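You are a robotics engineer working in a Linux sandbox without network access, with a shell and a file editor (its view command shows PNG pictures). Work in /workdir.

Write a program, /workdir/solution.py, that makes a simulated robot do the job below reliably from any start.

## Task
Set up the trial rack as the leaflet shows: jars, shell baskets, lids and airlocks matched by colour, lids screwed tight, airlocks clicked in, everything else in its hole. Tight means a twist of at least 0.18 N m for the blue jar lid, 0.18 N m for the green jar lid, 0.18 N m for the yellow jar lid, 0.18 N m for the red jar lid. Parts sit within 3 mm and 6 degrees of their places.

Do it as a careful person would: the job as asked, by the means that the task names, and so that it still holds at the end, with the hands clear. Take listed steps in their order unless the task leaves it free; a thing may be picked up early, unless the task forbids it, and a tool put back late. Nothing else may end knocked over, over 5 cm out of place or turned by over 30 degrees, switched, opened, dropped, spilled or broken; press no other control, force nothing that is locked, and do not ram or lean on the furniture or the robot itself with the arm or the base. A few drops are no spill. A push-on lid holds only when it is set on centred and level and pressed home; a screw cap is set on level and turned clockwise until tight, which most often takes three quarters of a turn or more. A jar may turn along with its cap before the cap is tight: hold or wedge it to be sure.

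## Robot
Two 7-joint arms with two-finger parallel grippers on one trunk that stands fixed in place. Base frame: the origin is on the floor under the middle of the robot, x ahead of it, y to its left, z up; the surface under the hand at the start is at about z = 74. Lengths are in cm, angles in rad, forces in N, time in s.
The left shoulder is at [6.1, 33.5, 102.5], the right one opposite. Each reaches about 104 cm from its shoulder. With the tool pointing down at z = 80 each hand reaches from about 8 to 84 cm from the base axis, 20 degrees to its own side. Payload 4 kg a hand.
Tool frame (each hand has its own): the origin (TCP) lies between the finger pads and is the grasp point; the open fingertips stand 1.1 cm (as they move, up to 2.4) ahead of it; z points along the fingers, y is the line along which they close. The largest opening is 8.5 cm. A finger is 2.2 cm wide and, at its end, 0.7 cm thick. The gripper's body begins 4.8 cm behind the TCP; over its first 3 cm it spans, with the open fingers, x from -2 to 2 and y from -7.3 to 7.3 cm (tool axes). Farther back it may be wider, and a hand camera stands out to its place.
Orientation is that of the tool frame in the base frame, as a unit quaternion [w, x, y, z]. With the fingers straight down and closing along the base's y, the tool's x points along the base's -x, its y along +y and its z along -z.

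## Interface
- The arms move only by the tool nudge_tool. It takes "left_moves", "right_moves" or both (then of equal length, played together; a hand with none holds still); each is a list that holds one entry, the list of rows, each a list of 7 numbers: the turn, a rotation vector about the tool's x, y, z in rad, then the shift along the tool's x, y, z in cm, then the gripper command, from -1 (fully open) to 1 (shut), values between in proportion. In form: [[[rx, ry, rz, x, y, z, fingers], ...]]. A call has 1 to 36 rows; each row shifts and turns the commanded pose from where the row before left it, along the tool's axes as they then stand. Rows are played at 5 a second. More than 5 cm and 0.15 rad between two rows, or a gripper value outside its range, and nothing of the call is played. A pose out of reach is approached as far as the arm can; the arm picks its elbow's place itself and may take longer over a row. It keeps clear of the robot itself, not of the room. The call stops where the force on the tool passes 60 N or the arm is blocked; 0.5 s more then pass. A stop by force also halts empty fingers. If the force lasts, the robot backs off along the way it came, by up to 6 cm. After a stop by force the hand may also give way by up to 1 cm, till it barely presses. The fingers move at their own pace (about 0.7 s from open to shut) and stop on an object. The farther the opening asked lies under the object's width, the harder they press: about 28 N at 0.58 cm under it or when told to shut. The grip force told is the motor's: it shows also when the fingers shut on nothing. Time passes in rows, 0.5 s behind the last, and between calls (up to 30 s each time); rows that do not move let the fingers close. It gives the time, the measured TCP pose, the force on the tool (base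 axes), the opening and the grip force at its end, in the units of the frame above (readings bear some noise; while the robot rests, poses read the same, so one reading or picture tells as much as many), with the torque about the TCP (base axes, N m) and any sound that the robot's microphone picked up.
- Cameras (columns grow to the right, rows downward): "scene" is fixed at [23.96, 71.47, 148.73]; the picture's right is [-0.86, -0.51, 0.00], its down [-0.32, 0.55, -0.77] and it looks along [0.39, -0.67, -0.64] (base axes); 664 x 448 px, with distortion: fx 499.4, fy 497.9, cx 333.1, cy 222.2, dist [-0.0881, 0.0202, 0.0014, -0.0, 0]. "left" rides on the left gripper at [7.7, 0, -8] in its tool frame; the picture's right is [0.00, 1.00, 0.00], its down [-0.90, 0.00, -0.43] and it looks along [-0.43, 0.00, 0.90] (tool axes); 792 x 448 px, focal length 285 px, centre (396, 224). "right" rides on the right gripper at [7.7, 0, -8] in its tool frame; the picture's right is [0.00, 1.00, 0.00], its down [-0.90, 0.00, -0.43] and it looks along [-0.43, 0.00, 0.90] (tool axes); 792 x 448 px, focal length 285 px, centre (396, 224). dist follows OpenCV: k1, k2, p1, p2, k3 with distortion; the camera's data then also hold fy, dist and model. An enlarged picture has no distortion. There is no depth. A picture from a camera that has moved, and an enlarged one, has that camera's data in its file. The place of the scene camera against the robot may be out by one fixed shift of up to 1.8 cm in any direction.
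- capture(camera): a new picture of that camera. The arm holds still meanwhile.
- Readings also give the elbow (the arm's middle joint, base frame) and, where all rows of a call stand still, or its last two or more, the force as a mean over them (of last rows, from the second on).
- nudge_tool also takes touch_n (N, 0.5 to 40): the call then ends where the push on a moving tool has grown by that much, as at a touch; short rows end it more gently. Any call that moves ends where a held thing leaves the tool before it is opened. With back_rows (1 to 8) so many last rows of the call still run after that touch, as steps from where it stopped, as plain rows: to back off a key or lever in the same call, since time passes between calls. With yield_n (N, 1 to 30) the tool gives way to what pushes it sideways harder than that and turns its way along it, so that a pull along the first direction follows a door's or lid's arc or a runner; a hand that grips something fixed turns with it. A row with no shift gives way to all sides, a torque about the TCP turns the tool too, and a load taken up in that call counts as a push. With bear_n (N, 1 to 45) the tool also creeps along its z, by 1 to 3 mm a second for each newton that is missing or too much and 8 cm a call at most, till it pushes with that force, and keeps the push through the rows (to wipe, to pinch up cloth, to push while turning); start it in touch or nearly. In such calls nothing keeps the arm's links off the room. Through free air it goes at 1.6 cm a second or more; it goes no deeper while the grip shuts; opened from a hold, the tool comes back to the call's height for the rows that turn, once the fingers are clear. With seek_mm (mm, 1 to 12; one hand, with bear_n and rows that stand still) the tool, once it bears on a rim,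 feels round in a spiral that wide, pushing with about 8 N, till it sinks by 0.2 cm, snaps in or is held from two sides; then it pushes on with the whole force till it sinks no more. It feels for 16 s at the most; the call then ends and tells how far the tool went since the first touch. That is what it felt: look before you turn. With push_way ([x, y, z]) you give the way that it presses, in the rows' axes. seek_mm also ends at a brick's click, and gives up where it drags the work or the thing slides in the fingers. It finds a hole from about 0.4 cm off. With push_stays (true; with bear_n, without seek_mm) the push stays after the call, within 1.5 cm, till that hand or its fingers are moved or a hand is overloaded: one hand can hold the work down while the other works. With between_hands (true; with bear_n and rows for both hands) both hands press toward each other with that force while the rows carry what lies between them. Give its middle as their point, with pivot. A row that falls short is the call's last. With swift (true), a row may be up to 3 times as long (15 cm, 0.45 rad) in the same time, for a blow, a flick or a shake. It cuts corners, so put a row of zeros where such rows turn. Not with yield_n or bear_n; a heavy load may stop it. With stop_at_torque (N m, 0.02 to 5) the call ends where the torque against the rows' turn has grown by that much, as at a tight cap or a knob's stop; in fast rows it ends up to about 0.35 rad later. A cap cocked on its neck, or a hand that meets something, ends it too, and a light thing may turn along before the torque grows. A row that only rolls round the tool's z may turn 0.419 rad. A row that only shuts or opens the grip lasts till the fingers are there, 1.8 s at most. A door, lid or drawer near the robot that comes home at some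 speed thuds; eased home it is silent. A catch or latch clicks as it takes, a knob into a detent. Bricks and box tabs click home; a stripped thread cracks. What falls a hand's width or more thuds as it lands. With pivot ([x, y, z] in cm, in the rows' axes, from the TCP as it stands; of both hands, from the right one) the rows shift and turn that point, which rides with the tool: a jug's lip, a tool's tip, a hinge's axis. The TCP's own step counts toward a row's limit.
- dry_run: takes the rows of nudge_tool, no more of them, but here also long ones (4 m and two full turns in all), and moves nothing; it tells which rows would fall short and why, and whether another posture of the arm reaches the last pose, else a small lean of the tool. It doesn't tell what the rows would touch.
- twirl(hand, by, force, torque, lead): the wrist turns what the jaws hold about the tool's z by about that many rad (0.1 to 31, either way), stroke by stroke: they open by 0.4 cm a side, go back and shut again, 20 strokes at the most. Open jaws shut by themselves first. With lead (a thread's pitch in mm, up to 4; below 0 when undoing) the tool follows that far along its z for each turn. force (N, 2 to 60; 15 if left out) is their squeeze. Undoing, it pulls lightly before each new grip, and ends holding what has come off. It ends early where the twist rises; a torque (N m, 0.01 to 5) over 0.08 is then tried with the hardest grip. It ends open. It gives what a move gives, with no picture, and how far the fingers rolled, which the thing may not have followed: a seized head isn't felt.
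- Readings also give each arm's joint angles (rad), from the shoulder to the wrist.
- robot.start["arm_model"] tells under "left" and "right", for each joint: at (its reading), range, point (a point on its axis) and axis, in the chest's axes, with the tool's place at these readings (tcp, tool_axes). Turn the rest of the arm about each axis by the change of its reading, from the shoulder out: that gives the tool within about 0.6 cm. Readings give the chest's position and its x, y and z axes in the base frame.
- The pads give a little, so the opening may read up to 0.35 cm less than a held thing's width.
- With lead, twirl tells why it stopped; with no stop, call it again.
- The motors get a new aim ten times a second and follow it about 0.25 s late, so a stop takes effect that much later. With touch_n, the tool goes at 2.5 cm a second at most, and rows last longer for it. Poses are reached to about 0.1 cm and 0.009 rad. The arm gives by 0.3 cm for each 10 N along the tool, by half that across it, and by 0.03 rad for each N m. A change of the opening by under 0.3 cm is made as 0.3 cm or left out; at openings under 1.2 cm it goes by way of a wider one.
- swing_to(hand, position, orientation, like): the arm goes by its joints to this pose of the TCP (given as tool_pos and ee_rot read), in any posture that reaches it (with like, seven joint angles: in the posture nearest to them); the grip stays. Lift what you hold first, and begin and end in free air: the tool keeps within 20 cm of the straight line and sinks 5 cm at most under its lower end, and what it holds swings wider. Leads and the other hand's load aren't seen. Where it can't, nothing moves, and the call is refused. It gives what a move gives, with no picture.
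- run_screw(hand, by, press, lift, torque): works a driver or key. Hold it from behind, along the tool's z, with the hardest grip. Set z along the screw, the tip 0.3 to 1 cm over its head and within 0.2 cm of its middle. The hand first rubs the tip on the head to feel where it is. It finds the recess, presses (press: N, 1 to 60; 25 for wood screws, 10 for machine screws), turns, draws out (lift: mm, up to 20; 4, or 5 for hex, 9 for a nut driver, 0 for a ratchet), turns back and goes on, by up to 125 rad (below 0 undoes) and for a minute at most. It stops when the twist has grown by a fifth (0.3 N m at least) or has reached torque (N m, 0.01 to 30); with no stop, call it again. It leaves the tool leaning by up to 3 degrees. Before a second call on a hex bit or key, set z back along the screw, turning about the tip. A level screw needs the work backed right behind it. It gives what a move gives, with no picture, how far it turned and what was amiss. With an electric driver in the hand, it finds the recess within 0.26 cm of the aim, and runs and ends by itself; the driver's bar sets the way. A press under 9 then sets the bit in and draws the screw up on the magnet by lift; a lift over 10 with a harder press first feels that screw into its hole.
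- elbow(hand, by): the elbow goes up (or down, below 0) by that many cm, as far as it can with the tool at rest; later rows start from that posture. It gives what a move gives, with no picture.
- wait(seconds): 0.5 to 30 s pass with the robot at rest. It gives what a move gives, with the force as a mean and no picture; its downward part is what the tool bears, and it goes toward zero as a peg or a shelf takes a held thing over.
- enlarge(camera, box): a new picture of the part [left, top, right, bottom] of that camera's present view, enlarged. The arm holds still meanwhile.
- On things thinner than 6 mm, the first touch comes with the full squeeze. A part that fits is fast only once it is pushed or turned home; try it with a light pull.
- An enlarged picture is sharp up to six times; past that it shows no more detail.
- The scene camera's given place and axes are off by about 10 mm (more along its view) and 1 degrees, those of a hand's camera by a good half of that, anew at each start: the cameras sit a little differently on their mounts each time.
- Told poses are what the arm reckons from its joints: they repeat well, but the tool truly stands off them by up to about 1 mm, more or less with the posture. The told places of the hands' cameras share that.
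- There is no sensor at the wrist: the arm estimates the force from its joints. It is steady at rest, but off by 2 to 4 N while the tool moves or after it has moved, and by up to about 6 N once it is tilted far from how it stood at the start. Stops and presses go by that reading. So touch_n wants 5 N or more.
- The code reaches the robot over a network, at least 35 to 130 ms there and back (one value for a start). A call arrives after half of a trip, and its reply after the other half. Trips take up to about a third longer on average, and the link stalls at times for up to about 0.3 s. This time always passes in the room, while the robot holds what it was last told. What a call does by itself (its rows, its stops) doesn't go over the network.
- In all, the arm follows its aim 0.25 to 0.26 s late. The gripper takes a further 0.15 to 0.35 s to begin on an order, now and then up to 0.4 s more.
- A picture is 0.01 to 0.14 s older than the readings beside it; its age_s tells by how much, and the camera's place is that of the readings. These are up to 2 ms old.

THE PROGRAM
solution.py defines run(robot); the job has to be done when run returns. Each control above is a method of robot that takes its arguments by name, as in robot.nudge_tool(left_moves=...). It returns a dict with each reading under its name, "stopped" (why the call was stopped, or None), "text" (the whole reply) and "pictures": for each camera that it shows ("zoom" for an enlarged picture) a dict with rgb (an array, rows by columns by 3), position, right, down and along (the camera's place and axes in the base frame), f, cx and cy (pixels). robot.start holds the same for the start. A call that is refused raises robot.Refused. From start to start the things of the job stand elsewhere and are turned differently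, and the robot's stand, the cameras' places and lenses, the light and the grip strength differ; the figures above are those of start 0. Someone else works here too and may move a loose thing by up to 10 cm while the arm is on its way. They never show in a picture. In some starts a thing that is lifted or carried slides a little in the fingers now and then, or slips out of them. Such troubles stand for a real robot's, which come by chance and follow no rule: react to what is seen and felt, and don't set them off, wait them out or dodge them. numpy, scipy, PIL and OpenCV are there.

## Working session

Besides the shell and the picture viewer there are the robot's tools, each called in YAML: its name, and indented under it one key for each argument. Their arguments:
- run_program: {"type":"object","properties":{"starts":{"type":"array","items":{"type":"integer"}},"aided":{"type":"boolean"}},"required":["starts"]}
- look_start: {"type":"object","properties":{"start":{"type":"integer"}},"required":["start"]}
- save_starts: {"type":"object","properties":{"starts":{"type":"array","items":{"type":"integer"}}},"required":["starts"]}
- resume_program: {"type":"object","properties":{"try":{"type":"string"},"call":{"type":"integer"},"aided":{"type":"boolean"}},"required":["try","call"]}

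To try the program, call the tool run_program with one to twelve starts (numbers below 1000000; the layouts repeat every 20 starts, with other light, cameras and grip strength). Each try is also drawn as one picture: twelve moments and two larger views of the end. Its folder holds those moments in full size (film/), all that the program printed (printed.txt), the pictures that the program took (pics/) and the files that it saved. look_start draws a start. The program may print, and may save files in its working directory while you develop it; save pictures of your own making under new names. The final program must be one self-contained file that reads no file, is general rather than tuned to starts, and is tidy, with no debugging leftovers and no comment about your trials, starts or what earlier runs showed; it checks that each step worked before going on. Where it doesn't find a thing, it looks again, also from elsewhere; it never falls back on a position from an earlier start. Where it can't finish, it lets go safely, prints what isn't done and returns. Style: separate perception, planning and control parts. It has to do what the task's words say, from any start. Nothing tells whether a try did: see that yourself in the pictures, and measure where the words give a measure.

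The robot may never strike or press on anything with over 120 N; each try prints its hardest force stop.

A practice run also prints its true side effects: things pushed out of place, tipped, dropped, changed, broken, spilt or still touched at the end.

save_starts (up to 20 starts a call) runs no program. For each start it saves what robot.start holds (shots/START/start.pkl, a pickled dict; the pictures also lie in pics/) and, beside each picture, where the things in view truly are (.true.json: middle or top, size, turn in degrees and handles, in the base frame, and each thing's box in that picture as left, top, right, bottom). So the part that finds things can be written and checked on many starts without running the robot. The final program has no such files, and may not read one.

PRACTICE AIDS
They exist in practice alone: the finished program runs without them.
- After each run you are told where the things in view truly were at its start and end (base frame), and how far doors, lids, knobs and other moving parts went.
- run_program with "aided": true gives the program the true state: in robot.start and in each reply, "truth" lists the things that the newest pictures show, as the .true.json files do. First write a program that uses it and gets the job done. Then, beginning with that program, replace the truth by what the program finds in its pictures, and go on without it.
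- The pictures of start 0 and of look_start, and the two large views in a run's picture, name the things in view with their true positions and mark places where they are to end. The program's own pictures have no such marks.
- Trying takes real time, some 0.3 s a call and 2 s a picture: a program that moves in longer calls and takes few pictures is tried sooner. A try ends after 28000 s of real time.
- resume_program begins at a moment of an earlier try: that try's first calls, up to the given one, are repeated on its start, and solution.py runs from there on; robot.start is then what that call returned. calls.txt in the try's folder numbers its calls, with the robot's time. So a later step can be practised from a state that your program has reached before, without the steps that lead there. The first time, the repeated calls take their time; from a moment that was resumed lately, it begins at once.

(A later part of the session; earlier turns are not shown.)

```bash
cd /workdir && sed -n 1,300p src/30_perception.py
```

```text
# ======================================================================================================
# Perception
# ======================================================================================================

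def label_pixels(rgb, balance):
    """Sorts the pixels by their colour; balance holds the camera's gains for red, green and blue."""
    red, green, blue = cv2.split(cv2.GaussianBlur(rgb, (0, 0), 0.6) * balance + 4)
    warm, cool = np.log(red / green), np.log(blue / green)
    light = np.maximum(np.maximum(red, green), blue)
    tests = (
        (BLACK, (light < 20) | ((light < 48) & (np.hypot(warm - 0.05, cool + 0.08) < 0.27))),
        (BLUE, (cool - warm > 0.15) & (cool > 0.08)),
        (GREEN, warm < -0.1 - 0.25 * np.maximum(cool + 0.35, 0)),
        (PINK, (warm > 0.3) & (cool > 0.02)),
        (RED, (warm > 0.95) & (cool > -0.62)),
        (ROSY, (warm + 0.7 * cool > 0.44) & (cool > -0.5)),
        (ORANGE, (warm > 0.76) & (cool < -0.6)),
        (YELLOW, (warm < 0.4) & (cool < -0.45 - 1.3 * np.maximum(warm, 0.1))),
        (AMBER, cool < -0.2 - 1.6 * np.maximum(warm, 0.4)),
        (WHITE, (warm < 0.2) & (cool > -0.36) & (blue > 138)),
        (PALE, (warm < 0.2) & (cool > -0.36)),
    )
    return np.select([test for _, test in tests], [label for label, _ in tests], WOOD).astype(np.uint8)


def wood_balance(pictures):
    """Gains that give the wood, which fills most of these pictures, its usual colour."""
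    pixels = np.concatenate([rgb[:250:3, ::3].reshape(-1, 3) for rgb in pictures])
    return (np.array([140, 96, 57]) / np.median(pixels, axis=0)).astype(np.float32)


def likelihood_table():
    """How much a pixel's label speaks for (above zero) or against a face of each paint."""
    table = np.full((ANY + 1, HIDDEN + 1), -0.4, np.float32)
    table[:, WOOD] = -1
    for label in range(BLUE, HIDDEN):
        table[label, label] = 1
    for paint, label, value in ((RED, ROSY, 0.8), (PINK, ROSY, 0.6), (RED, ORANGE, 0.2), (ORANGE, RED, 0.3),
                                (YELLOW, AMBER, 0.5), (AMBER, YELLOW, 0.3), (AMBER, WOOD, -0.25), (ORANGE, WOOD, -0.5),
                                (PALE, WOOD, -0.5), (PALE, WHITE, 1), (WHITE, PALE, 0), (BLACK, PALE, 0.2)):
        table[paint, label] = value
    for paint, wood, pale in ((CREAM, 0.02, 0.1), (MESH, -0.15, 0.4), (GLASS, -0.15, 0.25), (PLAIN, 0.3, 0.3)):
        table[paint] = -0.5 if paint == PLAIN else -0.05
        table[paint, WOOD], table[paint, [PALE, WHITE]] = wood, pale
    table[CREAM, WHITE] = 0.3
    table[NOT_WHITE] = 0
    table[NOT_WHITE, [PALE, WHITE]] = -0.4, -1
    table[ANY] = table[:, HIDDEN] = 0
    return table


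LIKELIHOOD = likelihood_table()


class View:
    """One picture of a hand's camera; hulls are sets of points around the robot's own parts, which hide the scene."""

    def __init__(self, hand, picture, balance, mount, hulls):
        self.hand = hand
        axes = np.array([picture["right"], picture["down"], picture["along"]]).T
        self.told = pose(picture["position"], Rotation.from_matrix(axes).as_matrix())
        self.camera, self.tool = self.told @ mount, self.told @ inverse(Gripper.CAMERA)
        self.focal, self.centre = picture["f"], np.array([picture["cx"], picture["cy"]]) - 0.5
        self.rgb, self.hulls = np.ascontiguousarray(picture["rgb"], np.uint8), hulls
        self.all_labels = label_pixels(self.rgb.astype(np.float32), balance)
        self.all_labels[[0, -1]] = self.all_labels[:, [0, -1]] = HIDDEN
        self.set_mount(mount)

    def set_mount(self, mount):
        """Takes over how the camera truly sits against its told place, and blanks out the robot."""
        self.camera, self.labels = self.told @ mount, self.all_labels.copy()
        for hull in self.hulls:
            self.blank(hull, 5)

    def blank(self, points, margin, only=None):
        """Hides the pixels within the outline of some points, or just those with certain labels."""
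        local = (points - self.eye) @ self.camera[:3, :3]
        if local[:, 2].max() < 2:
            return
        outline = cv2.convexHull(self.pixels(np.maximum(local, [-np.inf, -np.inf, 0.4])).round().astype(np.int32))
        mask = cv2.polylines(cv2.fillConvexPoly(np.zeros_like(self.labels), outline, 1), [outline], True, 1, 2 * margin) > 0
        self.labels[mask if only is None else mask & np.isin(self.labels, only)] = HIDDEN

    def blank_wide_patches(self, labels, area):
        """Hides the patches of these labels that are larger than this area, if they lie at the rack's height."""
        count, patches = cv2.connectedComponents(np.isin(self.all_labels, labels).astype(np.uint8))
        rows, columns = np.nonzero(patches)
        rays = np.c_[(np.c_[columns, rows] - self.centre) / self.focal, np.ones(len(rows))]
        depths = (self.eye[2] - Rack.TOP) / np.maximum(-rays @ self.camera[2, :3], 0.3)
        areas = np.bincount(patches[rows, columns], (depths / self.focal) ** 2 / np.linalg.norm(rays, axis=1), count)
        self.labels[(areas > area)[patches]] = HIDDEN

    def variant(self, labels=None, frame=np.eye(4)):
        """A copy with other labels, or carried along by a frame."""
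        other = copy.copy(self)
        other.labels = (self.labels if labels is None else labels).copy()
        other.camera, other.tool = frame @ self.camera, frame @ self.tool
        return other

    @property
    def eye(self):
        return self.camera[:3, 3]

    def project(self, points):
        return self.pixels((points - self.eye) @ self.camera[:3, :3])

    def pixels(self, local):
        return local[..., :2] * (self.focal / np.maximum(local[..., 2:], 0.01)) + self.centre

    def label_at(self, pixels):
        rows, columns = self.labels.shape
        return self.labels[np.clip(pixels[..., 1] + 0.5, 0, rows - 1).astype(np.intp),
                           np.clip(pixels[..., 0] + 0.5, 0, columns - 1).astype(np.intp)]

    def shows(self, points):
        return self.label_at(self.project(points)) != HIDDEN


@dataclass(eq=False)
class Thing:
    """Something with a model, a label for its OWN paint, and a pose once it is found."""
    name: str
    model: object
    own: int = ANY
    kind: Kind = None
    colour: str = None
    pose: np.ndarray = None

    def paints(self, paints):
        return np.where(paints == OWN, self.own, paints)

    @property
    def middle(self):
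        return apply(self.pose, [self.model.middle])[0]

    def at(self, place):
        return replace(self, pose=place)


def colour_scores(thing, poses, views):
    """How well the pictures' colours bear out each of a stack of poses: an area, summed over the views."""
    model, total = thing.model, np.zeros(len(poses))
    table, patches = LIKELIHOOD[thing.paints(model.patch_paints)], model.patches.astype(np.float32)
    for view in views:
        local = (inverse(view.camera) @ poses).astype(np.float32)
        pixels = view.pixels(patches @ np.swapaxes(local[:, :3, :3], 1, 2) + local[:, None, :3, 3])
        shown = np.maximum(unit(inverse(local)[:, :3, 3] - model.middle) @ model.patch_normals.T, 0)
        total += np.sum(shown * table[np.arange(len(patches)), view.label_at(pixels)], 1)
    return total


@dataclass
class Evidence:
    """What edges tell about a twist of a thing: normal equations, and how many of the edges fit."""
    matrix: np.ndarray
    vector: np.ndarray
    fitting: float = 0
    expected: float = 0

    def __add__(self, other):
        return Evidence(*(a + b for a, b in zip(vars(self).values(), vars(other).values())))

    def blurred(self, spread):
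        """The same, allowing for an unknown twist of this size that is common to all of the edges."""
        damping = np.linalg.inv(np.eye(6) + self.matrix * np.square(spread))
        return Evidence(damping @ self.matrix, damping @ self.vector, self.fitting, self.expected)

    @property
    def support(self):
        return self.fitting / (self.expected + 4)


def in_sight(points, eye, blockers):
    seen, ways = np.ones(len(points), bool), unit(points - eye)
    for other in blockers:
        near = seen & (np.linalg.norm(np.cross(other.middle - eye, ways), axis=1) < other.model.radius)
        if near.any():
            back = inverse(other.pose)
            seen[near] = ~other.model.hides(apply(back, points[near]), apply(back, [eye])[0], 0.12)
    return seen


def visible_edges(thing, view, blockers, glass=False):
    edges = thing.model.edges(apply(inverse(thing.pose), [view.eye])[0])
    rot = thing.pose[:3, :3]
    edges = Edges(apply(thing.pose, edges.points), edges.along @ rot.T, edges.inward @ rot.T, thing.paints(edges.paints))
    edges = edges.only(view.shows(edges.points) & (glass | (edges.paints != GLASS)))
    return edges.only(in_sight(edges.points, view.eye, blockers))


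def colour_share(thing, views, blockers):
    """How much of what the views should show of a thing's own colour they do show."""
    shape, matches = thing.model, [np.ones(2)]
    for view in views:
        eye = apply(inverse(thing.pose), [view.eye])[0]
        facing = (shape.patch_paints == OWN) & (np.sum(unit(shape.patch_normals) * unit(eye - shape.patches), 1) > 0.2)
        points = apply(thing.pose, shape.patches[facing & ~shape.hides(shape.patches, eye, -0.09)])
        labels = view.label_at(view.project(points))[in_sight(points, view.eye, blockers)]
        matches.append(LIKELIHOOD[thing.own, labels[labels != HIDDEN]] >= 0)
    return np.concatenate(matches).mean()


def trace_edges(edges, view, reach):
    """Looks across each edge for the step that the picture shows there.

    Gives the edges' normals in the picture, the offsets along them in pixels (nan: none found), and which edges
    could not be found even at their true place, since they lie against the same colour or against something hidden.
    """
    at = view.project(edges.points)
    along, inward = (view.project(edges.points + 0.01 * unit(way)) - at for way in (edges.along, edges.inward))
    normals = unit(along[:, ::-1] * [1, -1])
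    normals *= np.where(np.sum(normals * inward, 1) > 0, -1, 1)[:, None]
    steps = np.arange(-reach - 3, reach + 3.1, 0.5)
    grid = (at[:, None] + steps[:, None] * normals[:, None]).astype(np.float32)
    side = (0.7 * unit(along)[:, None]).astype(np.float32)
    colours = sum(cv2.remap(view.rgb, grid + k * side, None, cv2.INTER_CUBIC).astype(np.float32) for k in (-1, 0, 1)) / 3
    slope = np.linalg.norm(ndimage.gaussian_filter1d(colours, 1.2, axis=1, order=1), axis=2)
    exact = np.linalg.norm(ndimage.gaussian_filter1d(colours.clip(1) ** 2.2, 1.2, axis=1, order=1), axis=2)
    labels = view.label_at(grid)
    match = LIKELIHOOD[edges.paints[:, None], labels].clip(-0.5, 0.5)
    drop = ndimage.correlate1d(match, np.r_[np.ones(5), np.zeros(1), -np.ones(5)] / 5, axis=1)
    clear = ndimage.maximum_filter1d(labels, 9, axis=1) != HIDDEN
    peak = (exact >= np.roll(exact, 1, 1)) & (exact > np.roll(exact, -1, 1)) & (np.abs(steps) <= reach)
    merit = np.sqrt(slope) * (0.3 + drop) * (peak & clear & (slope > 1.5)) * np.exp(-(steps / reach) ** 2)
    rows, best = np.arange(len(at)), merit.argmax(1)
    before, top, after = (exact[rows, np.clip(best + k, 0, len(steps) - 1)] for k in (-1, 0, 1))
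    offsets = steps[best] + 0.25 * (after - before) / np.maximum(2 * top - before - after, 1e-6)
    offsets[merit[rows, best] < 0.1] = np.nan
    return normals, offsets, np.minimum(merit[rows, best], 1.5) / 1.5, clear[:, len(steps) // 2]


def edge_evidence(thing, view, blockers, reach):
    edges = visible_edges(thing, view, blockers)
    if len(edges.points) == 0:
        return Evidence(np.zeros((6, 6)), np.zeros(6))
    normals, offsets, trust, clear = trace_edges(edges, view, reach)
    found = np.isfinite(offsets)
    local = (edges.points[found] - view.eye) @ view.camera[:3, :3]
    pull = np.c_[normals[found], -np.sum(normals[found] * local[:, :2], 1) / local[:, 2]] * view.focal / local[:, 2:]
    pull = pull @ view.camera[:3, :3].T
    jacobian = np.c_[pull, np.cross(edges.points[found] - thing.middle, pull)]
    weights = trust[found] / (1 + (offsets[found] / (0.25 * reach)) ** 2) / 0.6 ** 2
    fitting = np.abs(offsets) < 1.3
    return Evidence(jacobian.T * weights @ jacobian, jacobian.T * weights @ offsets[found],
                    fitting.sum(), (fitting | clear).sum())


def spread(shift, tilt, lift=None, yaw=None):
    return np.array([shift, shift, shift if lift is None else lift, tilt, tilt, tilt if yaw is None else yaw])


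POSTURE_ERROR = spread(0.04, 0.0015)       # by which the camera stands off its reckoned place, anew in each posture


def fit_edges(thing, views, blockers, doubt, reaches=(5, 3, 2, 2)):
    """The pose that lays a thing's edges on those of the pictures, within the doubt of its present pose."""
    place, weight = thing.pose, np.diag(1 / doubt ** 2) if doubt.ndim == 1 else np.linalg.inv(doubt)
    for reach in reaches:
        total = Evidence(weight, weight @ twist_between(place, thing.pose, thing.model.middle))
        for view in views:
            total += edge_evidence(thing.at(place), view, blockers, reach).blurred(POSTURE_ERROR)
        place = moved(place, np.linalg.solve(total.matrix, total.vector), thing.model.middle)
    return place, total


def climb(thing, poses, views, scatter, rounds, rng, settle=None, count=120):
    """Improves a stack of poses by trying ever closer neighbours of the best ones; gives the best and its score."""
    for k in range(rounds + 1):
        poses = settle(poses) if settle else poses
        scores = colour_scores(thing, poses, views)
        order = np.argsort(-scores)[:8]
        best = poses[order]
        twists = rng.normal(size=(count, 6)) * scatter * 0.7 ** k * rng.uniform(0.2, 1, (count, 1))
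        poses = np.concatenate([best, moved(best[rng.integers(len(best), size=count)], twists, thing.model.middle)])
    return best[0], scores[order[0]]


def find_rack(rack, views, rng):
    """Searches the whole table for the rack's row of labels."""
    grid = np.array(list(itertools.product(np.arange(35, 86, 1.2), np.arange(-36, 37, 2.0), np.arange(-0.6, 0.61, 0.1))))
    poses = pose(np.c_[grid[:, :2], np.full(len(grid), Rack.TOP)], turn(grid[:, 2:] * Z))
    scores = np.concatenate([colour_scores(rack, part, views) for part in np.array_split(poses, 20)])
    place, score = climb(rack, poses[np.argsort(-scores)[:8]], views, spread(0.8, 0, 0, 0.05), 5, rng)
    return place if score > 14 else None


def sight_rack(rack, view, rng, roughly):
    """The rack's pose as one view alone shows it, and the evidence for it."""
    if roughly:
        rack = rack.at(climb(rack, rack.pose[None], [view], spread(1.0, 0, 0.5, 0.02), 6, rng)[0])
    doubt, reaches = (spread(0.6, 0.015), (6, 4, 3, 2, 2)) if roughly else (spread(0.2, 0.005), (3, 2, 2))
    place, _ = fit_edges(rack, [view], [], doubt, reaches)
    return place, edge_evidence(rack.at(place), view, [], 2).blurred(POSTURE_ERROR)


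def anchored(view, rack, blockers):
    """The view, set right by the rack's edges in it; this takes out most of the error of the arm's posture."""
    place, evidence = fit_edges(rack, [view], blockers, spread(0.15, 0.002), (6, 4, 3, 2))
    if DEBUG: print("    anchor", view.hand, twist_between(rack.pose, place, 0 * X).round(3), round(evidence.support, 2), evidence.fitting)
```

```bash
cd /workdir && sed -n 300,570p src/30_perception.py
```

```text
    if DEBUG: print("    anchor", view.hand, twist_between(rack.pose, place, 0 * X).round(3), round(evidence.support, 2), evidence.fitting)
    return view.variant(frame=rack.pose @ inverse(place)) if evidence.support > 0.6 else view


def calibrate(rack, views, rng):
    """Fits the rack's pose, and the way that each camera sits on its mount, to the rack's edges in many views."""
    mounts = {hand: np.eye(4) for hand in HANDS}
    weight = 1 / np.r_[spread(30, 0.001, 0.06, 1), spread(0.6, 0.012), spread(0.6, 0.012)] ** 2
    for roughly in (True, True, False):
        sightings = []
        for view in views:
            place, evidence = sight_rack(rack, view, rng, roughly)
            if evidence.support > 0.65 and evidence.fitting > (120 if roughly else 40):
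                sightings.append((view, inverse(view.camera) @ place, evidence))
        for _ in range(3):
            level = pose([0, 0, Rack.TOP], turn(rotvec_of(rack.pose[:3, :3]) * Z))
            wanted = [twist_between(rack.pose, level, 0 * X) * [0, 0, 1, 1, 1, 0]]
            wanted += [twist_between(mounts[hand], np.eye(4), 0 * X) for hand in HANDS]
            matrix, vector = np.diag(weight), weight * np.concatenate(wanted)
            for view, seen, evidence in sightings:
                camera, rot, first = view.told @ mounts[view.hand], view.told[:3, :3], 6 + 6 * HANDS.index(view.hand)
                link = np.eye(6, 18)
                link[:, first:first + 6] = -np.block([[rot, np.cross(rot.T, rack.middle - camera[:3, 3]).T], [0 * rot, rot]])
                matrix += link.T @ evidence.matrix @ link
                vector += link.T @ evidence.matrix @ twist_between(rack.pose, camera @ seen, 0 * X)
            twists = np.linalg.solve(matrix, vector).reshape(3, 6)
            rack = rack.at(moved(rack.pose, twists[0], 0 * X))
            mounts = {hand: moved(mounts[hand], twist, 0 * X) for hand, twist in zip(HANDS, twists[1:])}
        for view in views:
            view.set_mount(mounts[view.hand])
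    return rack.pose, mounts, min(sum(view.hand == hand for view, _, _ in sightings) for hand in HANDS)


def find_leaflet(leaflet, rack, views, rng):
    """The leaflet stands somewhere behind the rack."""
    count = 2000
    feet = apply(rack.pose, rng.uniform([8, -45, 0], [40, 45, 0], (count, 3))) + (Rack.TABLE - Rack.TOP) * Z
    poses = pose(feet, turn(rng.uniform(-0.9, 0.9, (count, 1)) * Z) @ turn(Leaflet.LEAN * Y))
    best = np.argsort(-colour_scores(leaflet, poses, views[::2]))[:30]
    place, score = climb(leaflet, poses[best], views, spread(3, 0, 0, 0.12), 8, rng)
    return fit_edges(leaflet.at(place), views, [], spread(1.0, 0.02, 0.1), (8, 6, 4, 3))[0] if score > 300 else None


class Finder:
    """Looks for loose parts in a set of views, after blanking out what is accounted for."""

    def __init__(self, views, scene, rng):
        self.views, self.rack, self.leaflet, self.rng = views, scene.rack, scene.leaflet, rng
        self.unexplained, self.known = {view: view.variant() for view in views}, list(scene.fixtures)
        corners = np.array(list(itertools.product((-4.4, 2.7), (-2.9, 2.9), (0,))))
        for view in self.unexplained.values():
            view.blank_wide_patches([YELLOW], 150)
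            view.blank_wide_patches([WHITE], 45)
            for colour, pocket in Rack.POCKETS.items():
                view.blank(apply(self.rack.pose, pocket + corners), 2, only=[COLOUR_LABEL[colour], ROSY, ORANGE, AMBER, WHITE])
        for thing in scene.located():
            self._account_for(thing)

    def _account_for(self, thing):
        shape = thing.model
        coloured = shape.vertices[[k + step for k, paint in enumerate(shape.paints) if paint == OWN for step in (0, 1)]]
        for view in self.unexplained.values():
            view.blank(apply(thing.pose, coloured.reshape(-1, 3)), 2, only=np.flatnonzero(LIKELIHOOD[thing.own] > 0))
            view.blank(apply(thing.pose, shape.skin), 1, only=[PALE, WHITE])
        self.known.append(thing)

    def _views_at(self, point):
        return [self.unexplained[view] for view in nearest_views(self.views, point)]

    def _votes(self, label, pixels):
        """For each point of a grid, how much the views agree that it shows this colour."""
        hits = misses = 0
        for view, at in zip(self.unexplained.values(), pixels):
            patches = cv2.morphologyEx((LIKELIHOOD[label] > 0.4)[view.labels].astype(np.uint8), cv2.MORPH_OPEN, np.ones((2, 2)))
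            seen = view.variant(np.where(cv2.dilate(patches, np.ones((9, 9))), label, view.labels)).label_at(at)
            hits, misses = hits + (seen == label), misses + (seen == WOOD)
        return ndimage.gaussian_filter(np.where(hits >= min(2, len(self.views)), hits / (hits + 1.5 * misses + 1), 0), 0.7)

    def _guesses(self, thing, spot):
        """The best poses about a spot, standing and otherwise, each with its score."""
        views, shape = self._views_at(spot), thing.model
        anchor = shape.patches[shape.patch_paints == OWN].mean(0)
        for upright, count in ((True, 200), (False, 900)):
            tilts = np.zeros(count) if upright else self.rng.choice([0.9, 1.45, 1.57, 1.57, 1.57, np.pi], count)
            rots = turn(self.rng.uniform(0, 2 * np.pi, (count, 1)) * Z) @ turn(tilts[:, None] * Y)
            poses = pose(spot + self.rng.normal(size=(count, 3)) - rots @ anchor, rots)
            place, score = climb(thing, poses, views, spread(0.9, 0 if upright else 0.3, yaw=0.4), 4, self.rng,
                                 self._settled(thing), 60)
            yield score / max(len(views), 3), thing.at(place)

    def _settled(self, thing):
        """Keeps poses out of the table, and from floating far over what lies under them."""
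        def settle(poses):
            lowest = (thing.model.skin @ poses[:, 2, :3].T).min(0) + poses[:, 2, 3]
            under = Rack.floor(apply(inverse(self.rack.pose), poses[:, :3, 3]) * [0.8, 0.9, 1]) + Rack.TOP
            return shifted(poses, (np.clip(lowest, Rack.TABLE - 0.1, under + 2.0) - lowest)[:, None] * Z)
        return settle

    def _variants(self, thing):
        """Fitted poses that the colours alone can't tell from this one."""
        views = nearest_views(self.views, thing.middle)
        place, _ = climb(thing, thing.pose[None], self._views_at(thing.middle), spread(0.3, 0.1), 4, self.rng,
                         self._settled(thing), 80)
        places = [place]
        if thing.kind.reversed_about:
            places.append(place @ pose(2 * thing.kind.reversed_about * Z, turn(np.pi * X)))
            places = [place for place in places if place[2, 2] > -0.45]
        for place in places:
            yield thing.at(fit_edges(thing.at(place), views, self.known, spread(0.5, 0.15))[0])

    def _judge(self, thing):
        """Support for a pose by edges and colours, and the pose itself, stood exactly on the floor if that fits as well."""
        views = nearest_views(self.views, thing.middle)
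        place, evidence = locate(thing, views, self.known)
        colours = colour_scores(thing, place[None], self._views_at(thing.middle))[0] / max(len(views), 3)
        merit = colours * evidence.support * outline_strength(thing.at(place), views, self.known) ** 2
        if DEBUG: print("   ", thing.name, thing.middle.round(1), thing.pose[2, 2].round(2), "->", thing.at(place).middle.round(1), place[2, 2].round(2), round(evidence.support, 2), evidence.fitting, colours.round(1), merit.round(2))
        likely = np.interp(angle_between(place[:3, 2], Z), [0, 0.02, 0.35, 0.6, 1.1, 1.35, 1.9, np.pi], [1.15, 1, 1, 0.6, 0.6, 1, 1, 0.85])
        return merit * likely * (evidence.support > 0.68 and merit > 0.45), thing.at(place)

    def _identify(self, things, spot):
        guesses = sorted((guess for thing in things for guess in self._guesses(thing, spot)), key=lambda guess: -guess[0])
        verdicts = [self._judge(variant) for score, guess in guesses[:3] if score > max(0.8, 0.65 * guesses[0][0])
                    for variant in self._variants(guess)]
        merit, thing = max(verdicts, key=lambda verdict: verdict[0], default=(0, None))
        return thing if merit > 0 else None

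    def confirm(self, thing):
        """The thing's fitted pose, if it is about where its pose says."""
        merit, thing = self._judge(thing)
        if merit > 0:
            self._account_for(thing)
            return thing.pose
        return None

    def search(self, things, low, high):
        """Gives poses for those of the things that are found between two corners."""
        grid = np.stack(np.meshgrid(*(np.arange(a, b, 0.9) for a, b in zip(low, high)), indexing="ij"), -1)
        pixels = [view.project(grid.astype(np.float32)).astype(np.float32) for view in self.views]
        room = grid[..., 2] > Rack.TABLE
        if self.leaflet.pose is not None:
            room &= self.leaflet.model.distance(apply(inverse(self.leaflet.pose), grid)) > 1.8
        found = {}
        for label in sorted({thing.own for thing in things}):
            wanted, untried, misses = [thing for thing in things if thing.own == label], room.copy(), 0
            while wanted and misses < 5:
                votes = self._votes(label, pixels) * untried
                if votes.max() < 0.15:
                    break
                spot = grid[np.unravel_index(votes.argmax(), votes.shape)]
                if DEBUG: print("spot", label, spot.round(1), votes.max().round(2))
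                untried &= np.linalg.norm(grid - spot, axis=-1) > 2.5
                thing = self._identify(wanted, spot)
                if thing:
                    found[thing.name] = thing.pose
                    wanted = [other for other in wanted if other.name != thing.name]
                    self._account_for(thing)
                misses += not thing
        return found


DEBUG = False


def nearest_views(views, point, count=6):
    return sorted((view for view in views if view.shows(point)), key=lambda view: np.linalg.norm(view.eye - point))[:count]


def outline_strength(thing, views, blockers):
    """How strongly the pictures show all of a thing's edges, the faint ones of glass too."""
    strengths = [np.zeros(20)]
    for view in views:
        edges = visible_edges(thing, view, blockers, glass=True)
        if len(edges.points):
            _, offsets, trust, _ = trace_edges(edges, view, 2)
            strengths.append(np.where(np.abs(offsets) < 1.0, trust, 0))
    return np.concatenate(strengths).mean()


def locate(thing, views, blockers):
    """Fits a thing's edges; where it proves to stand on the board or the table, it is set exactly so."""
    place, evidence = fit_edges(thing, views, blockers, spread(0.4, 0.12), (3, 2))
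    for floor in (Rack.BOARD, Rack.TABLE):
        if place[2, 2] > np.cos(0.2) and abs(place[2, 3] - floor) < 0.45:
            level = moved(place, np.r_[0, 0, 0, swing(place[:3, 2], Z)], 1.6 * thing.model.middle)
            level[2, 3] = floor
            level, level_evidence = fit_edges(thing.at(level), views, blockers, spread(0.3, 0.0005, 0.04, 0.15), (3, 2, 2))
            if level_evidence.support > evidence.support - 0.07:
                return level, level_evidence
    return place, evidence


def fit_held(thing, tool, views, blockers, rng):
    """A held part's pose and the support for it. The pads fix it sideways, but it may have slid or swivelled."""
    back = inverse(tool)
    thing, views = thing.at(back @ thing.pose), [view.variant(frame=back) for view in views]
    blockers = [other.at(back @ other.pose) for other in blockers]
    firm, evidence = fit_edges(thing, views, blockers, np.array([0.15, 0.12, 0.12, 0.008, 0.02, 0.01]), (5, 3, 2, 2))
    fits = [(evidence.support + 0.05, firm)]
    guesses = moved(thing.pose, rng.normal(size=(500, 6)) * [0.7, 0, 1.0, 0, 0.25, 0], thing.model.middle)
    coloured, _ = climb(thing, guesses, views, np.array([0.3, 0, 0.4, 0, 0.1, 0]), 5, rng)
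    for place in (firm, coloured):
        for reaches in ((10, 7, 4), (3, 2, 2)):
            place, evidence = fit_edges(thing.at(place), views, blockers, np.array([0.5, 0.1, 0.5, 0.006, 0.12, 0.01]), reaches)
        fits.append((evidence.support, place))
    support, place = max(fits, key=lambda fit: fit[0])
    if DEBUG: print("    held", [round(float(f[0]), 2) for f in fits], twist_between(thing.pose, place, 0 * X).round(2))
    return tool @ place, support


class Scene:
    """What is known of the things on the table. A part without a pose is not found yet, lost or in a hand."""

    def __init__(self, rng):
        self.rng = rng
        self.rack, self.leaflet, self.fixtures = Thing("rack", Rack()), Thing("leaflet", Leaflet()), []
        self.parts = [Thing(f"{colour} {kind.name}", kind.shape, COLOUR_LABEL[colour], kind, colour)
                      for kind in (JAR, BASKET, LID, AIRLOCK) for colour in COLOURS]
        self.parts += [Thing(kind.name, kind.shape, own, kind)
                       for kind, own in ((FUNNEL, PINK), (BOTTLE, AMBER), (MARKER, WHITE), (CUP, ORANGE))]

    def set_rack(self, place):
        self.rack.pose = place
        self.fixtures = [Thing("fixture", shape, pose=place @ pose([*at, Rack.BOARD - Rack.TOP])) for at, shape in Rack.FIXTURES]

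    def located(self):
        return [part for part in self.parts if part.pose is not None]

    def solids(self, but=None):
        return self.fixtures + [part for part in self.located() if but is None or part.name != but.name]

    def below(self, part):
        """The part that has to be in its place before this one, if any."""
        return next((other for other in self.parts if other.kind is STANDS_ON.get(part.kind) and other.colour == part.colour), None)

    def seat(self, part):
        hole = Rack.POCKETS[part.colour] if part.colour else Rack.HOLES[part.kind]
        return self.rack.pose @ pose(hole + part.kind.seat * Z)

    def offset_from_seat(self, part):
        """How far the part is beside and over its seat, and by how much it leans."""
        local = inverse(self.seat(part)) @ part.pose
        return np.linalg.norm(local[:2, 3] + local[:2, 2] * part.model.height / 2), local[2, 3], angle_between(local[:3, 2], Z)

    def revise(self, views, parts):
        """Holds the parts' poses against fresh views. Those that are not there lose their pose, and are returned."""
        lost = []
        for part in parts:
            seen_in, others = nearest_views(views, part.middle), self.solids(part)
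            place, evidence = fit_edges(part, seen_in, others, spread(0.25, 0.01, 0.1, 0.03), (5, 3, 2))
            share = colour_share(part, seen_in, others)
            if DEBUG and evidence.expected > 30 and (evidence.support < 0.6 or share < 0.8): print("    revise", part.name, round(evidence.support, 2), evidence.expected, share.round(2))
            if (evidence.expected > 30 and evidence.support < 0.5 and share < 0.7) or share < 0.3:
                lost.append(part)
        for part in lost:
            part.pose = None
        return lost

    def find(self, views, parts, low, high):
        """Gives a pose to those of the parts that the views show between two corners."""
        finder = Finder(views, self, self.rng)
        for part in parts:
            if part.kind is MARKER:
                part.pose = finder.confirm(part.at(self.rack.pose @ pose(Rack.MARKER_STAND)))
        found = finder.search([part for part in parts if part.pose is None], low, high)
        for part in parts:
            part.pose = found.get(part.name, part.pose)
            if part.kind is MARKER and part.pose is not None and part.pose[0, 0] < 0:
                part.pose = spun(part.pose, [np.pi])[0]
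```

```bash
cd /workdir && cat src/40_kinematics.py src/50_planning.py
```

```text
# ======================================================================================================
# Kinematics
# ======================================================================================================

class Kinematics:
    """One arm's joints, for stacks of postures at a time."""

    ELBOW_OUT = -0.6                                         # third joint of the preferred posture
    USABLE = np.array([[-2.7, 2.7], [-2.0, 2.0], [-2.7, 2.7], [0.2, 2.4], [-2.6, 2.6], [-1.95, 1.95], [-2.85, 2.85]])

    def __init__(self, hand, start):
        model = start["arm_model"][hand]
        chest = pose(start["chest position"], np.array(start["chest axes"]).T)
        self.side = SIDE[hand]
        self.at = np.array(model["at"])
        self.points = apply(chest, model["point"])
        self.axes = unit(np.array(model["axis"]) @ chest[:3, :3].T)
        self.tool = chest @ pose(model["tcp"], Rotation.from_matrix(np.array(model["tool_axes"]).T).as_matrix())
        self.shoulder = self.points[1]
        self.screws = np.zeros((7, 4, 4))
        self.screws[:, :3, :3] = np.cross(np.eye(3), self.axes[:, None])
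        self.screws[:, :3, 3] = np.cross(self.points, self.axes)

    def forward(self, joints):
        """Tool poses, and a point and the direction of each joint's axis."""
        angles = (joints - self.at)[..., None, None]
        frames = np.eye(4) + np.sin(angles) * self.screws + (1 - np.cos(angles)) * (self.screws @ self.screws)
        for k in range(1, 7):
            frames[:, k] = frames[:, k - 1] @ frames[:, k]
        rots = frames[..., :3, :3]
        return (frames[:, -1] @ self.tool, (rots @ self.points[..., None])[..., 0] + frames[..., :3, 3],
                (rots @ self.axes[..., None])[..., 0])

    def solve(self, goals):
        """Preferred postures for tool poses, and how far each keeps from the joints' usable ends (< 0: no)."""
        goals = goals.reshape(-1, 4, 4)
        joints = np.tile([0.0, 0.7, self.ELBOW_OUT, 1.1, 0.35, 1.4, 0.0], (len(goals), 1))
        offset = goals[:, :3, 3] - 31 * goals[:, :3, 2] - self.shoulder
        joints[:, 0] = -self.side * np.arctan2(offset[:, 1], offset[:, 0]) - 0.3
        tools, _, axes = self.forward(joints)
        wanted = (turn(swing(goals[:, :3, 2], tools[:, :3, 2])) @ goals[:, :3, :1])[..., 0]
        joints[:, 6] = np.arctan2(np.sum(np.cross(tools[:, :3, 0], wanted) * axes[:, 6], 1),
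                                  np.sum(tools[:, :3, 0] * wanted, 1))
        free = [0, 1, 3, 4, 5, 6]
        for _ in range(16):
            tools, points, axes = self.forward(joints)
            error = np.hstack([(goals[:, :3, 3] - tools[:, :3, 3]) / 30,
                               rotvec_of(goals[:, :3, :3] @ tools[:, :3, :3].transpose(0, 2, 1))])
            jac = np.concatenate([np.cross(axes, tools[:, None, :3, 3] - points) / 30, axes], 2)[:, free]
            step = np.linalg.solve(jac @ jac.transpose(0, 2, 1) + 1e-3 * np.eye(6), jac @ error[..., None])[..., 0]
            joints[:, free] += step / np.maximum(1, np.abs(step).max(1, keepdims=True) / 0.5)
            joints[:, 3] = np.maximum(joints[:, 3], 0.08)
        joints = wrap(joints)
        margin = np.minimum(joints - self.USABLE[:, 0], self.USABLE[:, 1] - joints).min(1)
        return joints, np.where(np.linalg.norm(error, axis=1) < 0.005, margin, -1.0)

    def follow(self, joints, path):
        """The postures that the arm takes along a path of tool poses, or None where it would leave its usable range."""
        postures = []
        for goal in path:
            for _ in range(12):
                tools, points, axes = (part[0] for part in self.forward(joints[None]))
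                error = np.r_[(goal[:3, 3] - tools[:3, 3]) / 30, rotvec_of(goal[:3, :3] @ tools[:3, :3].T)]
                if np.linalg.norm(error) < 0.002:
                    break
                jac = np.hstack([np.cross(axes, tools[:3, 3] - points) / 30, axes])
                step = jac @ np.linalg.solve(jac.T @ jac + 1e-5 * np.eye(6), error)
                joints = joints + step / max(1, np.abs(step).max() / 0.15)
            else:
                return None
            if np.any(joints < self.USABLE[:, 0] - 0.08) or np.any(joints > self.USABLE[:, 1] + 0.08):
                return None
            postures.append(joints)
        return np.array(postures)

# ======================================================================================================
# Planning
# ======================================================================================================

AZIMUTHS = np.linspace(0, 2 * np.pi, 24, endpoint=False)
TRAVEL_FLOOR = Rack.BOARD + 11.0        # what travels stays over this height, and so over any loose part
HOVER = 1.2                             # a held part is measured this far over what takes it
RELEASE_GAP = 0.45                      # by which each finger leaves a part


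@dataclass
class Berth:
    """Where a part is to come to rest, and how far it goes down after it first meets what takes it."""
    pose: np.ndarray
    lead_in: float = 0


@dataclass
class Load:
    """A part in a hand: its pose in the tool frame, and the grip."""
    part: Thing
    pose: np.ndarray
    grip: Grip

    def at(self, tool):
        return self.part.at(tool @ self.pose)


@dataclass
class Pick:
    """A way to take up a part, and the tool's pose that will then bring it to its berth."""
    cost: float
    hand: str
    grip: Grip
    opening: float
    grasp: np.ndarray           # the tool's pose in the part's frame
    release: np.ndarray = None

    def hover(self, part):
        """The tool's pose over the part. From there it comes down as steeply as it can with the part between its pads."""
        tool = part.pose @ self.grasp
        way = unit(Z - tool[2, 1] * tool[:3, 1])
        rise = apply(part.pose, part.model.skin)[:, 2].max() + 5.0 - tool[2, 3]
        return shifted(tool, rise * way)


@dataclass
class Screwing:
    """A way to turn a lid: the tool's poses along one clockwise stroke. An upright tool can leave strokes to the wrist."""
    pick: Pick
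    stroke: np.ndarray
    upright: bool


def tightness_cost(clearance):
    return np.where(clearance < 0.05, np.inf, np.interp(clearance, [0.05, 0.2, 0.4, 0.7], [5, 2, 0.6, 0]))


def grasps(grip, tilt):
    """Tool poses in a part's frame at each of the azimuths, leant about the line along which the fingers close."""
    rots = turn(np.outer(AZIMUTHS, Z)) @ turn(tilt * Y) @ TOOL_DOWN
    return pose(grip.height * Z - (Gripper.tip(grip.width) - grip.overlap) * rots[:, :, 2], rots)


class Planner:
    """Chooses grasps, viewpoints and routes that the arms can follow and that keep clear of the scene."""

    TILTS = np.radians([0, 10, -10, 20, -20, 30, -30, 40, -40, 50, -50, 62, -62, 75, -75, 90, -90, 135, -135])
    HANDS_APART = 24.0

    def __init__(self, scene, body):
        self.scene, self.body = scene, body

    # ---- room and reach

    def clearance(self, tools, skin, but=None):
        """For each tool pose, the room that is left around a set of points which ride with it."""
        points, spare = apply(tools, skin[0]), skin[1]
        room = points[..., 2] - Rack.TABLE + 0.25
        if self.scene.rack.pose is not None:
            local = apply(inverse(self.scene.rack.pose), points)
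            room = np.minimum(room, box_distance(local, *Rack.BOARD_CORNERS) + 0.25)
            room = np.minimum(room, np.minimum(34 - local[..., 0], 76 - np.abs(local[..., 1])))
        if self.scene.leaflet.pose is not None:
            room = np.minimum(room, self.scene.leaflet.model.distance(apply(inverse(self.scene.leaflet.pose), points)) - 0.4)
        low, high = points.min((0, 1)) - 3, points.max((0, 1)) + 3
        for solid in self.scene.solids(but):
            if box_distance(solid.middle, low, high) < solid.model.radius:
                near = np.all(np.abs(points - solid.middle) < solid.model.radius + 3, axis=-1)
                room[near] = np.minimum(room[near], solid.model.distance(apply(inverse(solid.pose), points[near])))
        return (room - spare).min(-1)

    def _way_clearance(self, tools, ways, skin, but):
        """The same, for poses that are reached from the given directions."""
        room = self.clearance(tools, skin, but)
        for distance in (1.3, 2.8, 4.5):
            open_ = room > 0
            if open_.any():
                room[open_] = np.minimum(room[open_], self.clearance(shifted(tools, distance * ways)[open_], skin, but))
        return room

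    def _apart(self, hand, tools):
        """Whether the hand keeps its distance from the other hand, and its wrist from the trunk."""
        backs = np.outer(np.arange(0, -32, -7.5), Z)
        own, other = apply(tools, backs), apply(self.body.tools[other_hand(hand)], backs)
        return ((np.linalg.norm(own[:, :, None] - other, axis=-1).min((1, 2)) > self.HANDS_APART)
                & (np.linalg.norm(own[:, -1, :2], axis=1) > 24))

    def _reach_cost(self, hand, tools, wanted):
        cost = np.full(len(tools), np.inf)
        if wanted.any():
            margin = self.body.arms[hand].solve(tools[wanted])[1]
            cost[wanted] = np.where(margin < 0, np.inf, np.interp(margin, [0, 0.15, 0.4], [1.0, 0.3, 0]))
        return cost

    @staticmethod
    def _raised(tools, points, floor=TRAVEL_FLOOR):
        return shifted(tools, np.maximum(floor - apply(tools, points)[..., 2].min(-1), 0)[..., None] * Z)

    # ---- routes

    def route(self, hand, end, opening, load=None, start=None, joints=None):
        """Tool poses up, across and down to a pose, and the posture there; None if there is no such way."""
        start, joints = (self.body.tools[hand], self.body.joints[hand]) if start is None else (start, joints)
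        points, spare = Gripper.skin(round(opening, 1), round(opening, 1))
        if load:
            points = np.concatenate([points, apply(load.pose, load.part.model.skin)])
            spare = np.pad(spare, (0, len(points) - len(spare)))
        for rider in [load.pose[:3, :3], TOOL_DOWN] if load else [TOOL_DOWN]:
            for across in level_lines(start, end, rider):
                if not self._apart(hand, across).all():
                    continue
                for rise in (0, 2, 4.5, 7.5, 11):
                    top = self._raised(np.concatenate([[start], across]), points, TRAVEL_FLOOR + rise)
                    if self.clearance(top, (points, spare), load and load.part).min() > 1.0:
                        corners = [start, *top, end]
                        steps = [line(a, b, 4.5, 0.145) for a, b in zip(corners, corners[1:])]
                        path = np.concatenate([steps[0], top[:1], *steps[1:-1], top[-1:], steps[-1]])
                        postures = self.body.arms[hand].follow(joints, path)
                        if postures is not None:
                            return path, postures[-1]
                        break
        return None

    def within_reach(self, hand, tool):
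        """The pose, or the nearest one that the arm can take in its preferred posture."""
        inward = unit((self.body.arms[hand].shoulder - tool[:3, 3]) * [1, 1, 0])
        tries = sorted(itertools.product(np.arange(0, 16, 2.0), np.arange(0, 0.9, 0.15)), key=lambda t: t[0] + 15 * t[1])
        tools = np.array([pose(tool[:3, 3] + shift * inward, turn(SIDE[hand] * yaw * Z) @ tool[:3, :3]) for shift, yaw in tries])
        return tools[np.argmax(self.body.arms[hand].solve(tools)[1] > 0.08)]

    def route_to_view(self, hand, target, wanted, elevation):
        """A route to where the hand's camera sees a point, as nearly as may be from the wanted level direction."""
        grid = np.array(list(itertools.product(np.radians([0, -20, 20, -40, 40, -65, 65, -90, 90, -130, 130]), (0, 0.2),
                                               (30, 37, 44), AZIMUTHS[::2], (0, 0.35))))
        aside, steeper, distance, yaw, lean = grid.T
        level = turn(np.outer(aside, Z)) @ unit(wanted * [1, 1, 0])
        eyes = target + distance[:, None] * (level * np.cos(elevation + steeper)[:, None] + np.outer(np.sin(elevation + steeper), Z))
        rots = tool_rot(yaw, lean[:, None] * np.cross(Z, level))
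        tools = pose(eyes - rots @ Gripper.CAMERA[:3, 3], rots)
        local = apply(inverse(tools @ Gripper.CAMERA), [target])[:, 0]
        right, down = local[:, :2].T / np.maximum(local[:, 2], 1)
        usable = (np.abs(right) < 0.95) & (down > -0.5) & (down < np.where(np.abs(right) > 0.7, 0.2, -0.05))
        yawing = np.arccos(np.clip(rots[:, :, 0] @ self.body.tools[hand][:3, 0], -1, 1))
        cost = np.abs(aside) + 1.5 * steeper + 0.02 * distance + 0.15 * yawing + 0.3 * lean
        cost += self._reach_cost(hand, tools, usable & self._apart(hand, tools))
        for k in np.argsort(cost)[:25]:
            if np.isfinite(cost[k]) and self.clearance(tools[k:k + 1], Gripper.skin(1.4, 1.4))[0] > 1.5:
                found = self.route(hand, tools[k], self.body.asked[hand])
                if found:
                    return found[0]
        return None

    # ---- grasps

    def _release_cost(self, part, grip, tools):
        skin = Gripper.skin(round(grip.width + 2 * RELEASE_GAP, 1), grip.width)
        return tightness_cost(self._way_clearance(tools, Z, skin, part) + 0.15)

    def _over_berth(self, part, berth, tools):
        """The tool's poses when it brings the part in over the berth."""
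        lowest = apply(berth.pose, part.model.skin)[:, 2].min()
        return shifted(tools, max(TRAVEL_FLOOR - lowest, berth.lead_in + HOVER) * Z)

    def _picks_with(self, part, berth, grip, gap, tilt):
        frames, opening, count = grasps(grip, tilt), round(grip.width + 2 * gap, 1), len(AZIMUTHS)
        takes, releases = part.pose @ frames, berth.pose @ frames
        allowed = (np.abs(takes[:, 2, 1]) < 0.6) & (takes[:, 2, 2] < 0.2)
        if grip.quarters:
            allowed &= np.isin(np.arange(count), np.array(grip.quarters) * count // 4)
        if not allowed.any():
            return []
        take_cost = np.full(count, np.inf)
        ways = unit(Z - takes[:, 2:3, 1] * takes[:, :3, 1])
        take_cost[allowed] = tightness_cost(self._way_clearance(takes[allowed], ways[allowed], Gripper.skin(opening, grip.width), part))
        steps = np.arange(count) - np.arange(count)[:, None]
        paired = np.isfinite(take_cost)[:, None] & (steps % (count // (part.kind.likeness or count)) == 0)
        if not paired.any():
            return []
        release_cost = np.full(count, np.inf)
        release_cost[paired.any(0)] = self._release_cost(part, grip, releases[paired.any(0)])
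        lifted = shifted(takes, max(TRAVEL_FLOOR - apply(part.pose, part.model.skin)[:, 2].min(), 0) * Z)
        turning = np.arccos(np.clip(takes[:, :3, 0] @ releases[:, :3, 0].T, -1, 1))
        picks = []
        for hand in HANDS:
            taking = take_cost + self._reach_cost(hand, lifted, np.isfinite(take_cost) & np.isfinite(release_cost).any())
            releasing = release_cost + self._reach_cost(hand, self._over_berth(part, berth, releases),
                                                        np.isfinite(release_cost) & np.isfinite(taking).any())
            crossing = max(-SIDE[hand] * (part.middle[1] - self.scene.rack.pose[1, 3]), 0) / 15
            costs = np.where(paired, taking[:, None] + releasing + 0.12 * turning + crossing, np.inf)
            for a, b in zip(*np.unravel_index(np.argsort(costs, axis=None)[:3], costs.shape)):
                if np.isfinite(costs[a, b]):
                    picks.append(Pick(costs[a, b], hand, grip, opening, frames[a], releases[b]))
        return picks

    def picks(self, part, berth, limit=np.inf):
        """Ways to take a part to a berth that cost less than the limit, the best first."""
        options = sorted(((grip.cost + narrow + 2.0 * abs(tilt) ** 1.2, grip, gap, tilt) for grip in part.kind.grips
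                          for gap, narrow in ((0.8, 0), (0.45, 0.3)) for tilt in self.TILTS), key=lambda option: option[0])
        waiting = []
        for base, *option in options:
            while waiting and waiting[0].cost <= min(base, limit):
                yield waiting.pop(0)
            if base < limit:
                waiting += [replace(pick, cost=pick.cost + base) for pick in self._picks_with(part, berth, *option)]
                waiting.sort(key=lambda pick: pick.cost)
        yield from (pick for pick in waiting if pick.cost < limit)

    def can_follow(self, part, berth, pick):
        """Whether the arm gets through the whole of a pick from its present posture."""
        arm, take, hover = self.body.arms[pick.hand], part.pose @ pick.grasp, pick.hover(part)
        coming = self.route(pick.hand, hover, pick.opening)
        postures = coming and arm.follow(coming[1], line(hover, take))
        if postures is None:
            return False
        load, over = Load(part, inverse(pick.grasp), pick.grip), shifted(pick.release, (berth.lead_in + HOVER) * Z)
        carrying = self.route(pick.hand, over, pick.grip.width, load, take, postures[-1])
        return bool(carrying) and arm.follow(carrying[1], line(over, pick.release)) is not None

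    def route_to_berth(self, hand, load, berth):
        """A route that ends with the load hovering over its berth."""
        ways = load.part.kind.likeness or len(AZIMUTHS)
        tools = spun(berth.pose, np.arange(ways) * 2 * np.pi / ways) @ inverse(load.pose)
        overs = shifted(tools, (berth.lead_in + HOVER) * Z)
        cost = self._release_cost(load.part, load.grip, tools)
        cost += 0.12 * np.arccos(np.clip(tools[:, :3, 0] @ self.body.tools[hand][:3, 0], -1, 1))
        cost += np.minimum(self._reach_cost(hand, self._over_berth(load.part, berth, tools), np.isfinite(cost)), 3)
        for k in np.argsort(cost)[:np.isfinite(cost).sum()]:
            found = self.route(hand, overs[k], load.grip.width, load)
            if found and self.body.arms[hand].follow(found[1], line(overs[k], tools[k])) is not None:
                return found[0]
        return None

    def resting_places(self, part, near):
        """Berths on free spots of the board, standing and lying; the nearer to a point, the sooner."""
        grid = np.array(list(itertools.product(np.arange(-17, 5.1, 2), np.arange(-39, 39.1, 2), [Rack.BOARD - Rack.TOP])))
        spots = apply(self.scene.rack.pose, grid)
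        room = np.full(len(spots), 9.0)
        for solid in self.scene.solids(part):
            outline = apply(solid.pose, solid.model.skin)
            room = np.minimum(room, np.linalg.norm((spots[:, None] - outline)[..., :2], axis=-1).min(1))
        room[Rack.floor(grid) == 0] = 0
        merit = np.where(room > part.model.radius + 1, room - 0.06 * np.linalg.norm(spots - near, axis=1), -np.inf)
        rots = [] if part.kind in (AIRLOCK, FUNNEL, MARKER) else [np.eye(3)]
        rots += [turn(yaw * Z) @ turn(np.pi / 2 * Y) for yaw in np.radians([180, 135, 225, 90, 270])]
        for _ in range(3):
            if np.isfinite(merit.max()):
                spot = spots[merit.argmax()]
                merit[np.linalg.norm(spots - spot, axis=1) < 16] = -np.inf
                for rot in rots:
                    foot = spot - rot @ part.model.middle * [1, 1, 0]
                    yield Berth(pose(foot - (part.model.skin @ rot[2]).min() * Z, rot))

    def screwings(self, lid):
        """Ways to screw a lid down, the best first."""
        grip, count = LID.grips[0], len(AZIMUTHS)
        opening = round(grip.width + 2 * RELEASE_GAP, 1)
        for tilt in np.radians([0, 6, -6, 10, -10, 15, -15, 22, -22]):
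            frames, found = grasps(grip, tilt), []
            clear = self.clearance(shifted(lid.pose @ frames, -0.6 * Z), Gripper.skin(opening, grip.width), lid) > 0.05
            for hand in HANDS:
                cost = self._reach_cost(hand, shifted(lid.pose @ frames, 3.5 * Z), clear)
                for first in range(count):
                    stroke = (first - np.arange(9 if tilt == 0 else 7)) % count
                    if np.isfinite(cost[stroke]).all():
                        crossing = -0.02 * SIDE[hand] * (lid.pose[1, 3] - self.scene.rack.pose[1, 3])
                        yawing = 0.1 * angle_between((lid.pose @ frames[first])[:3, 0], self.body.tools[hand][:3, 0])
                        pick = Pick(cost[stroke].max() + crossing + yawing, hand, grip, opening, frames[first])
                        found.append(Screwing(pick, frames[stroke], tilt == 0 and clear.all()))
            yield from sorted(found, key=lambda screwing: screwing.pick.cost)[:4]
```

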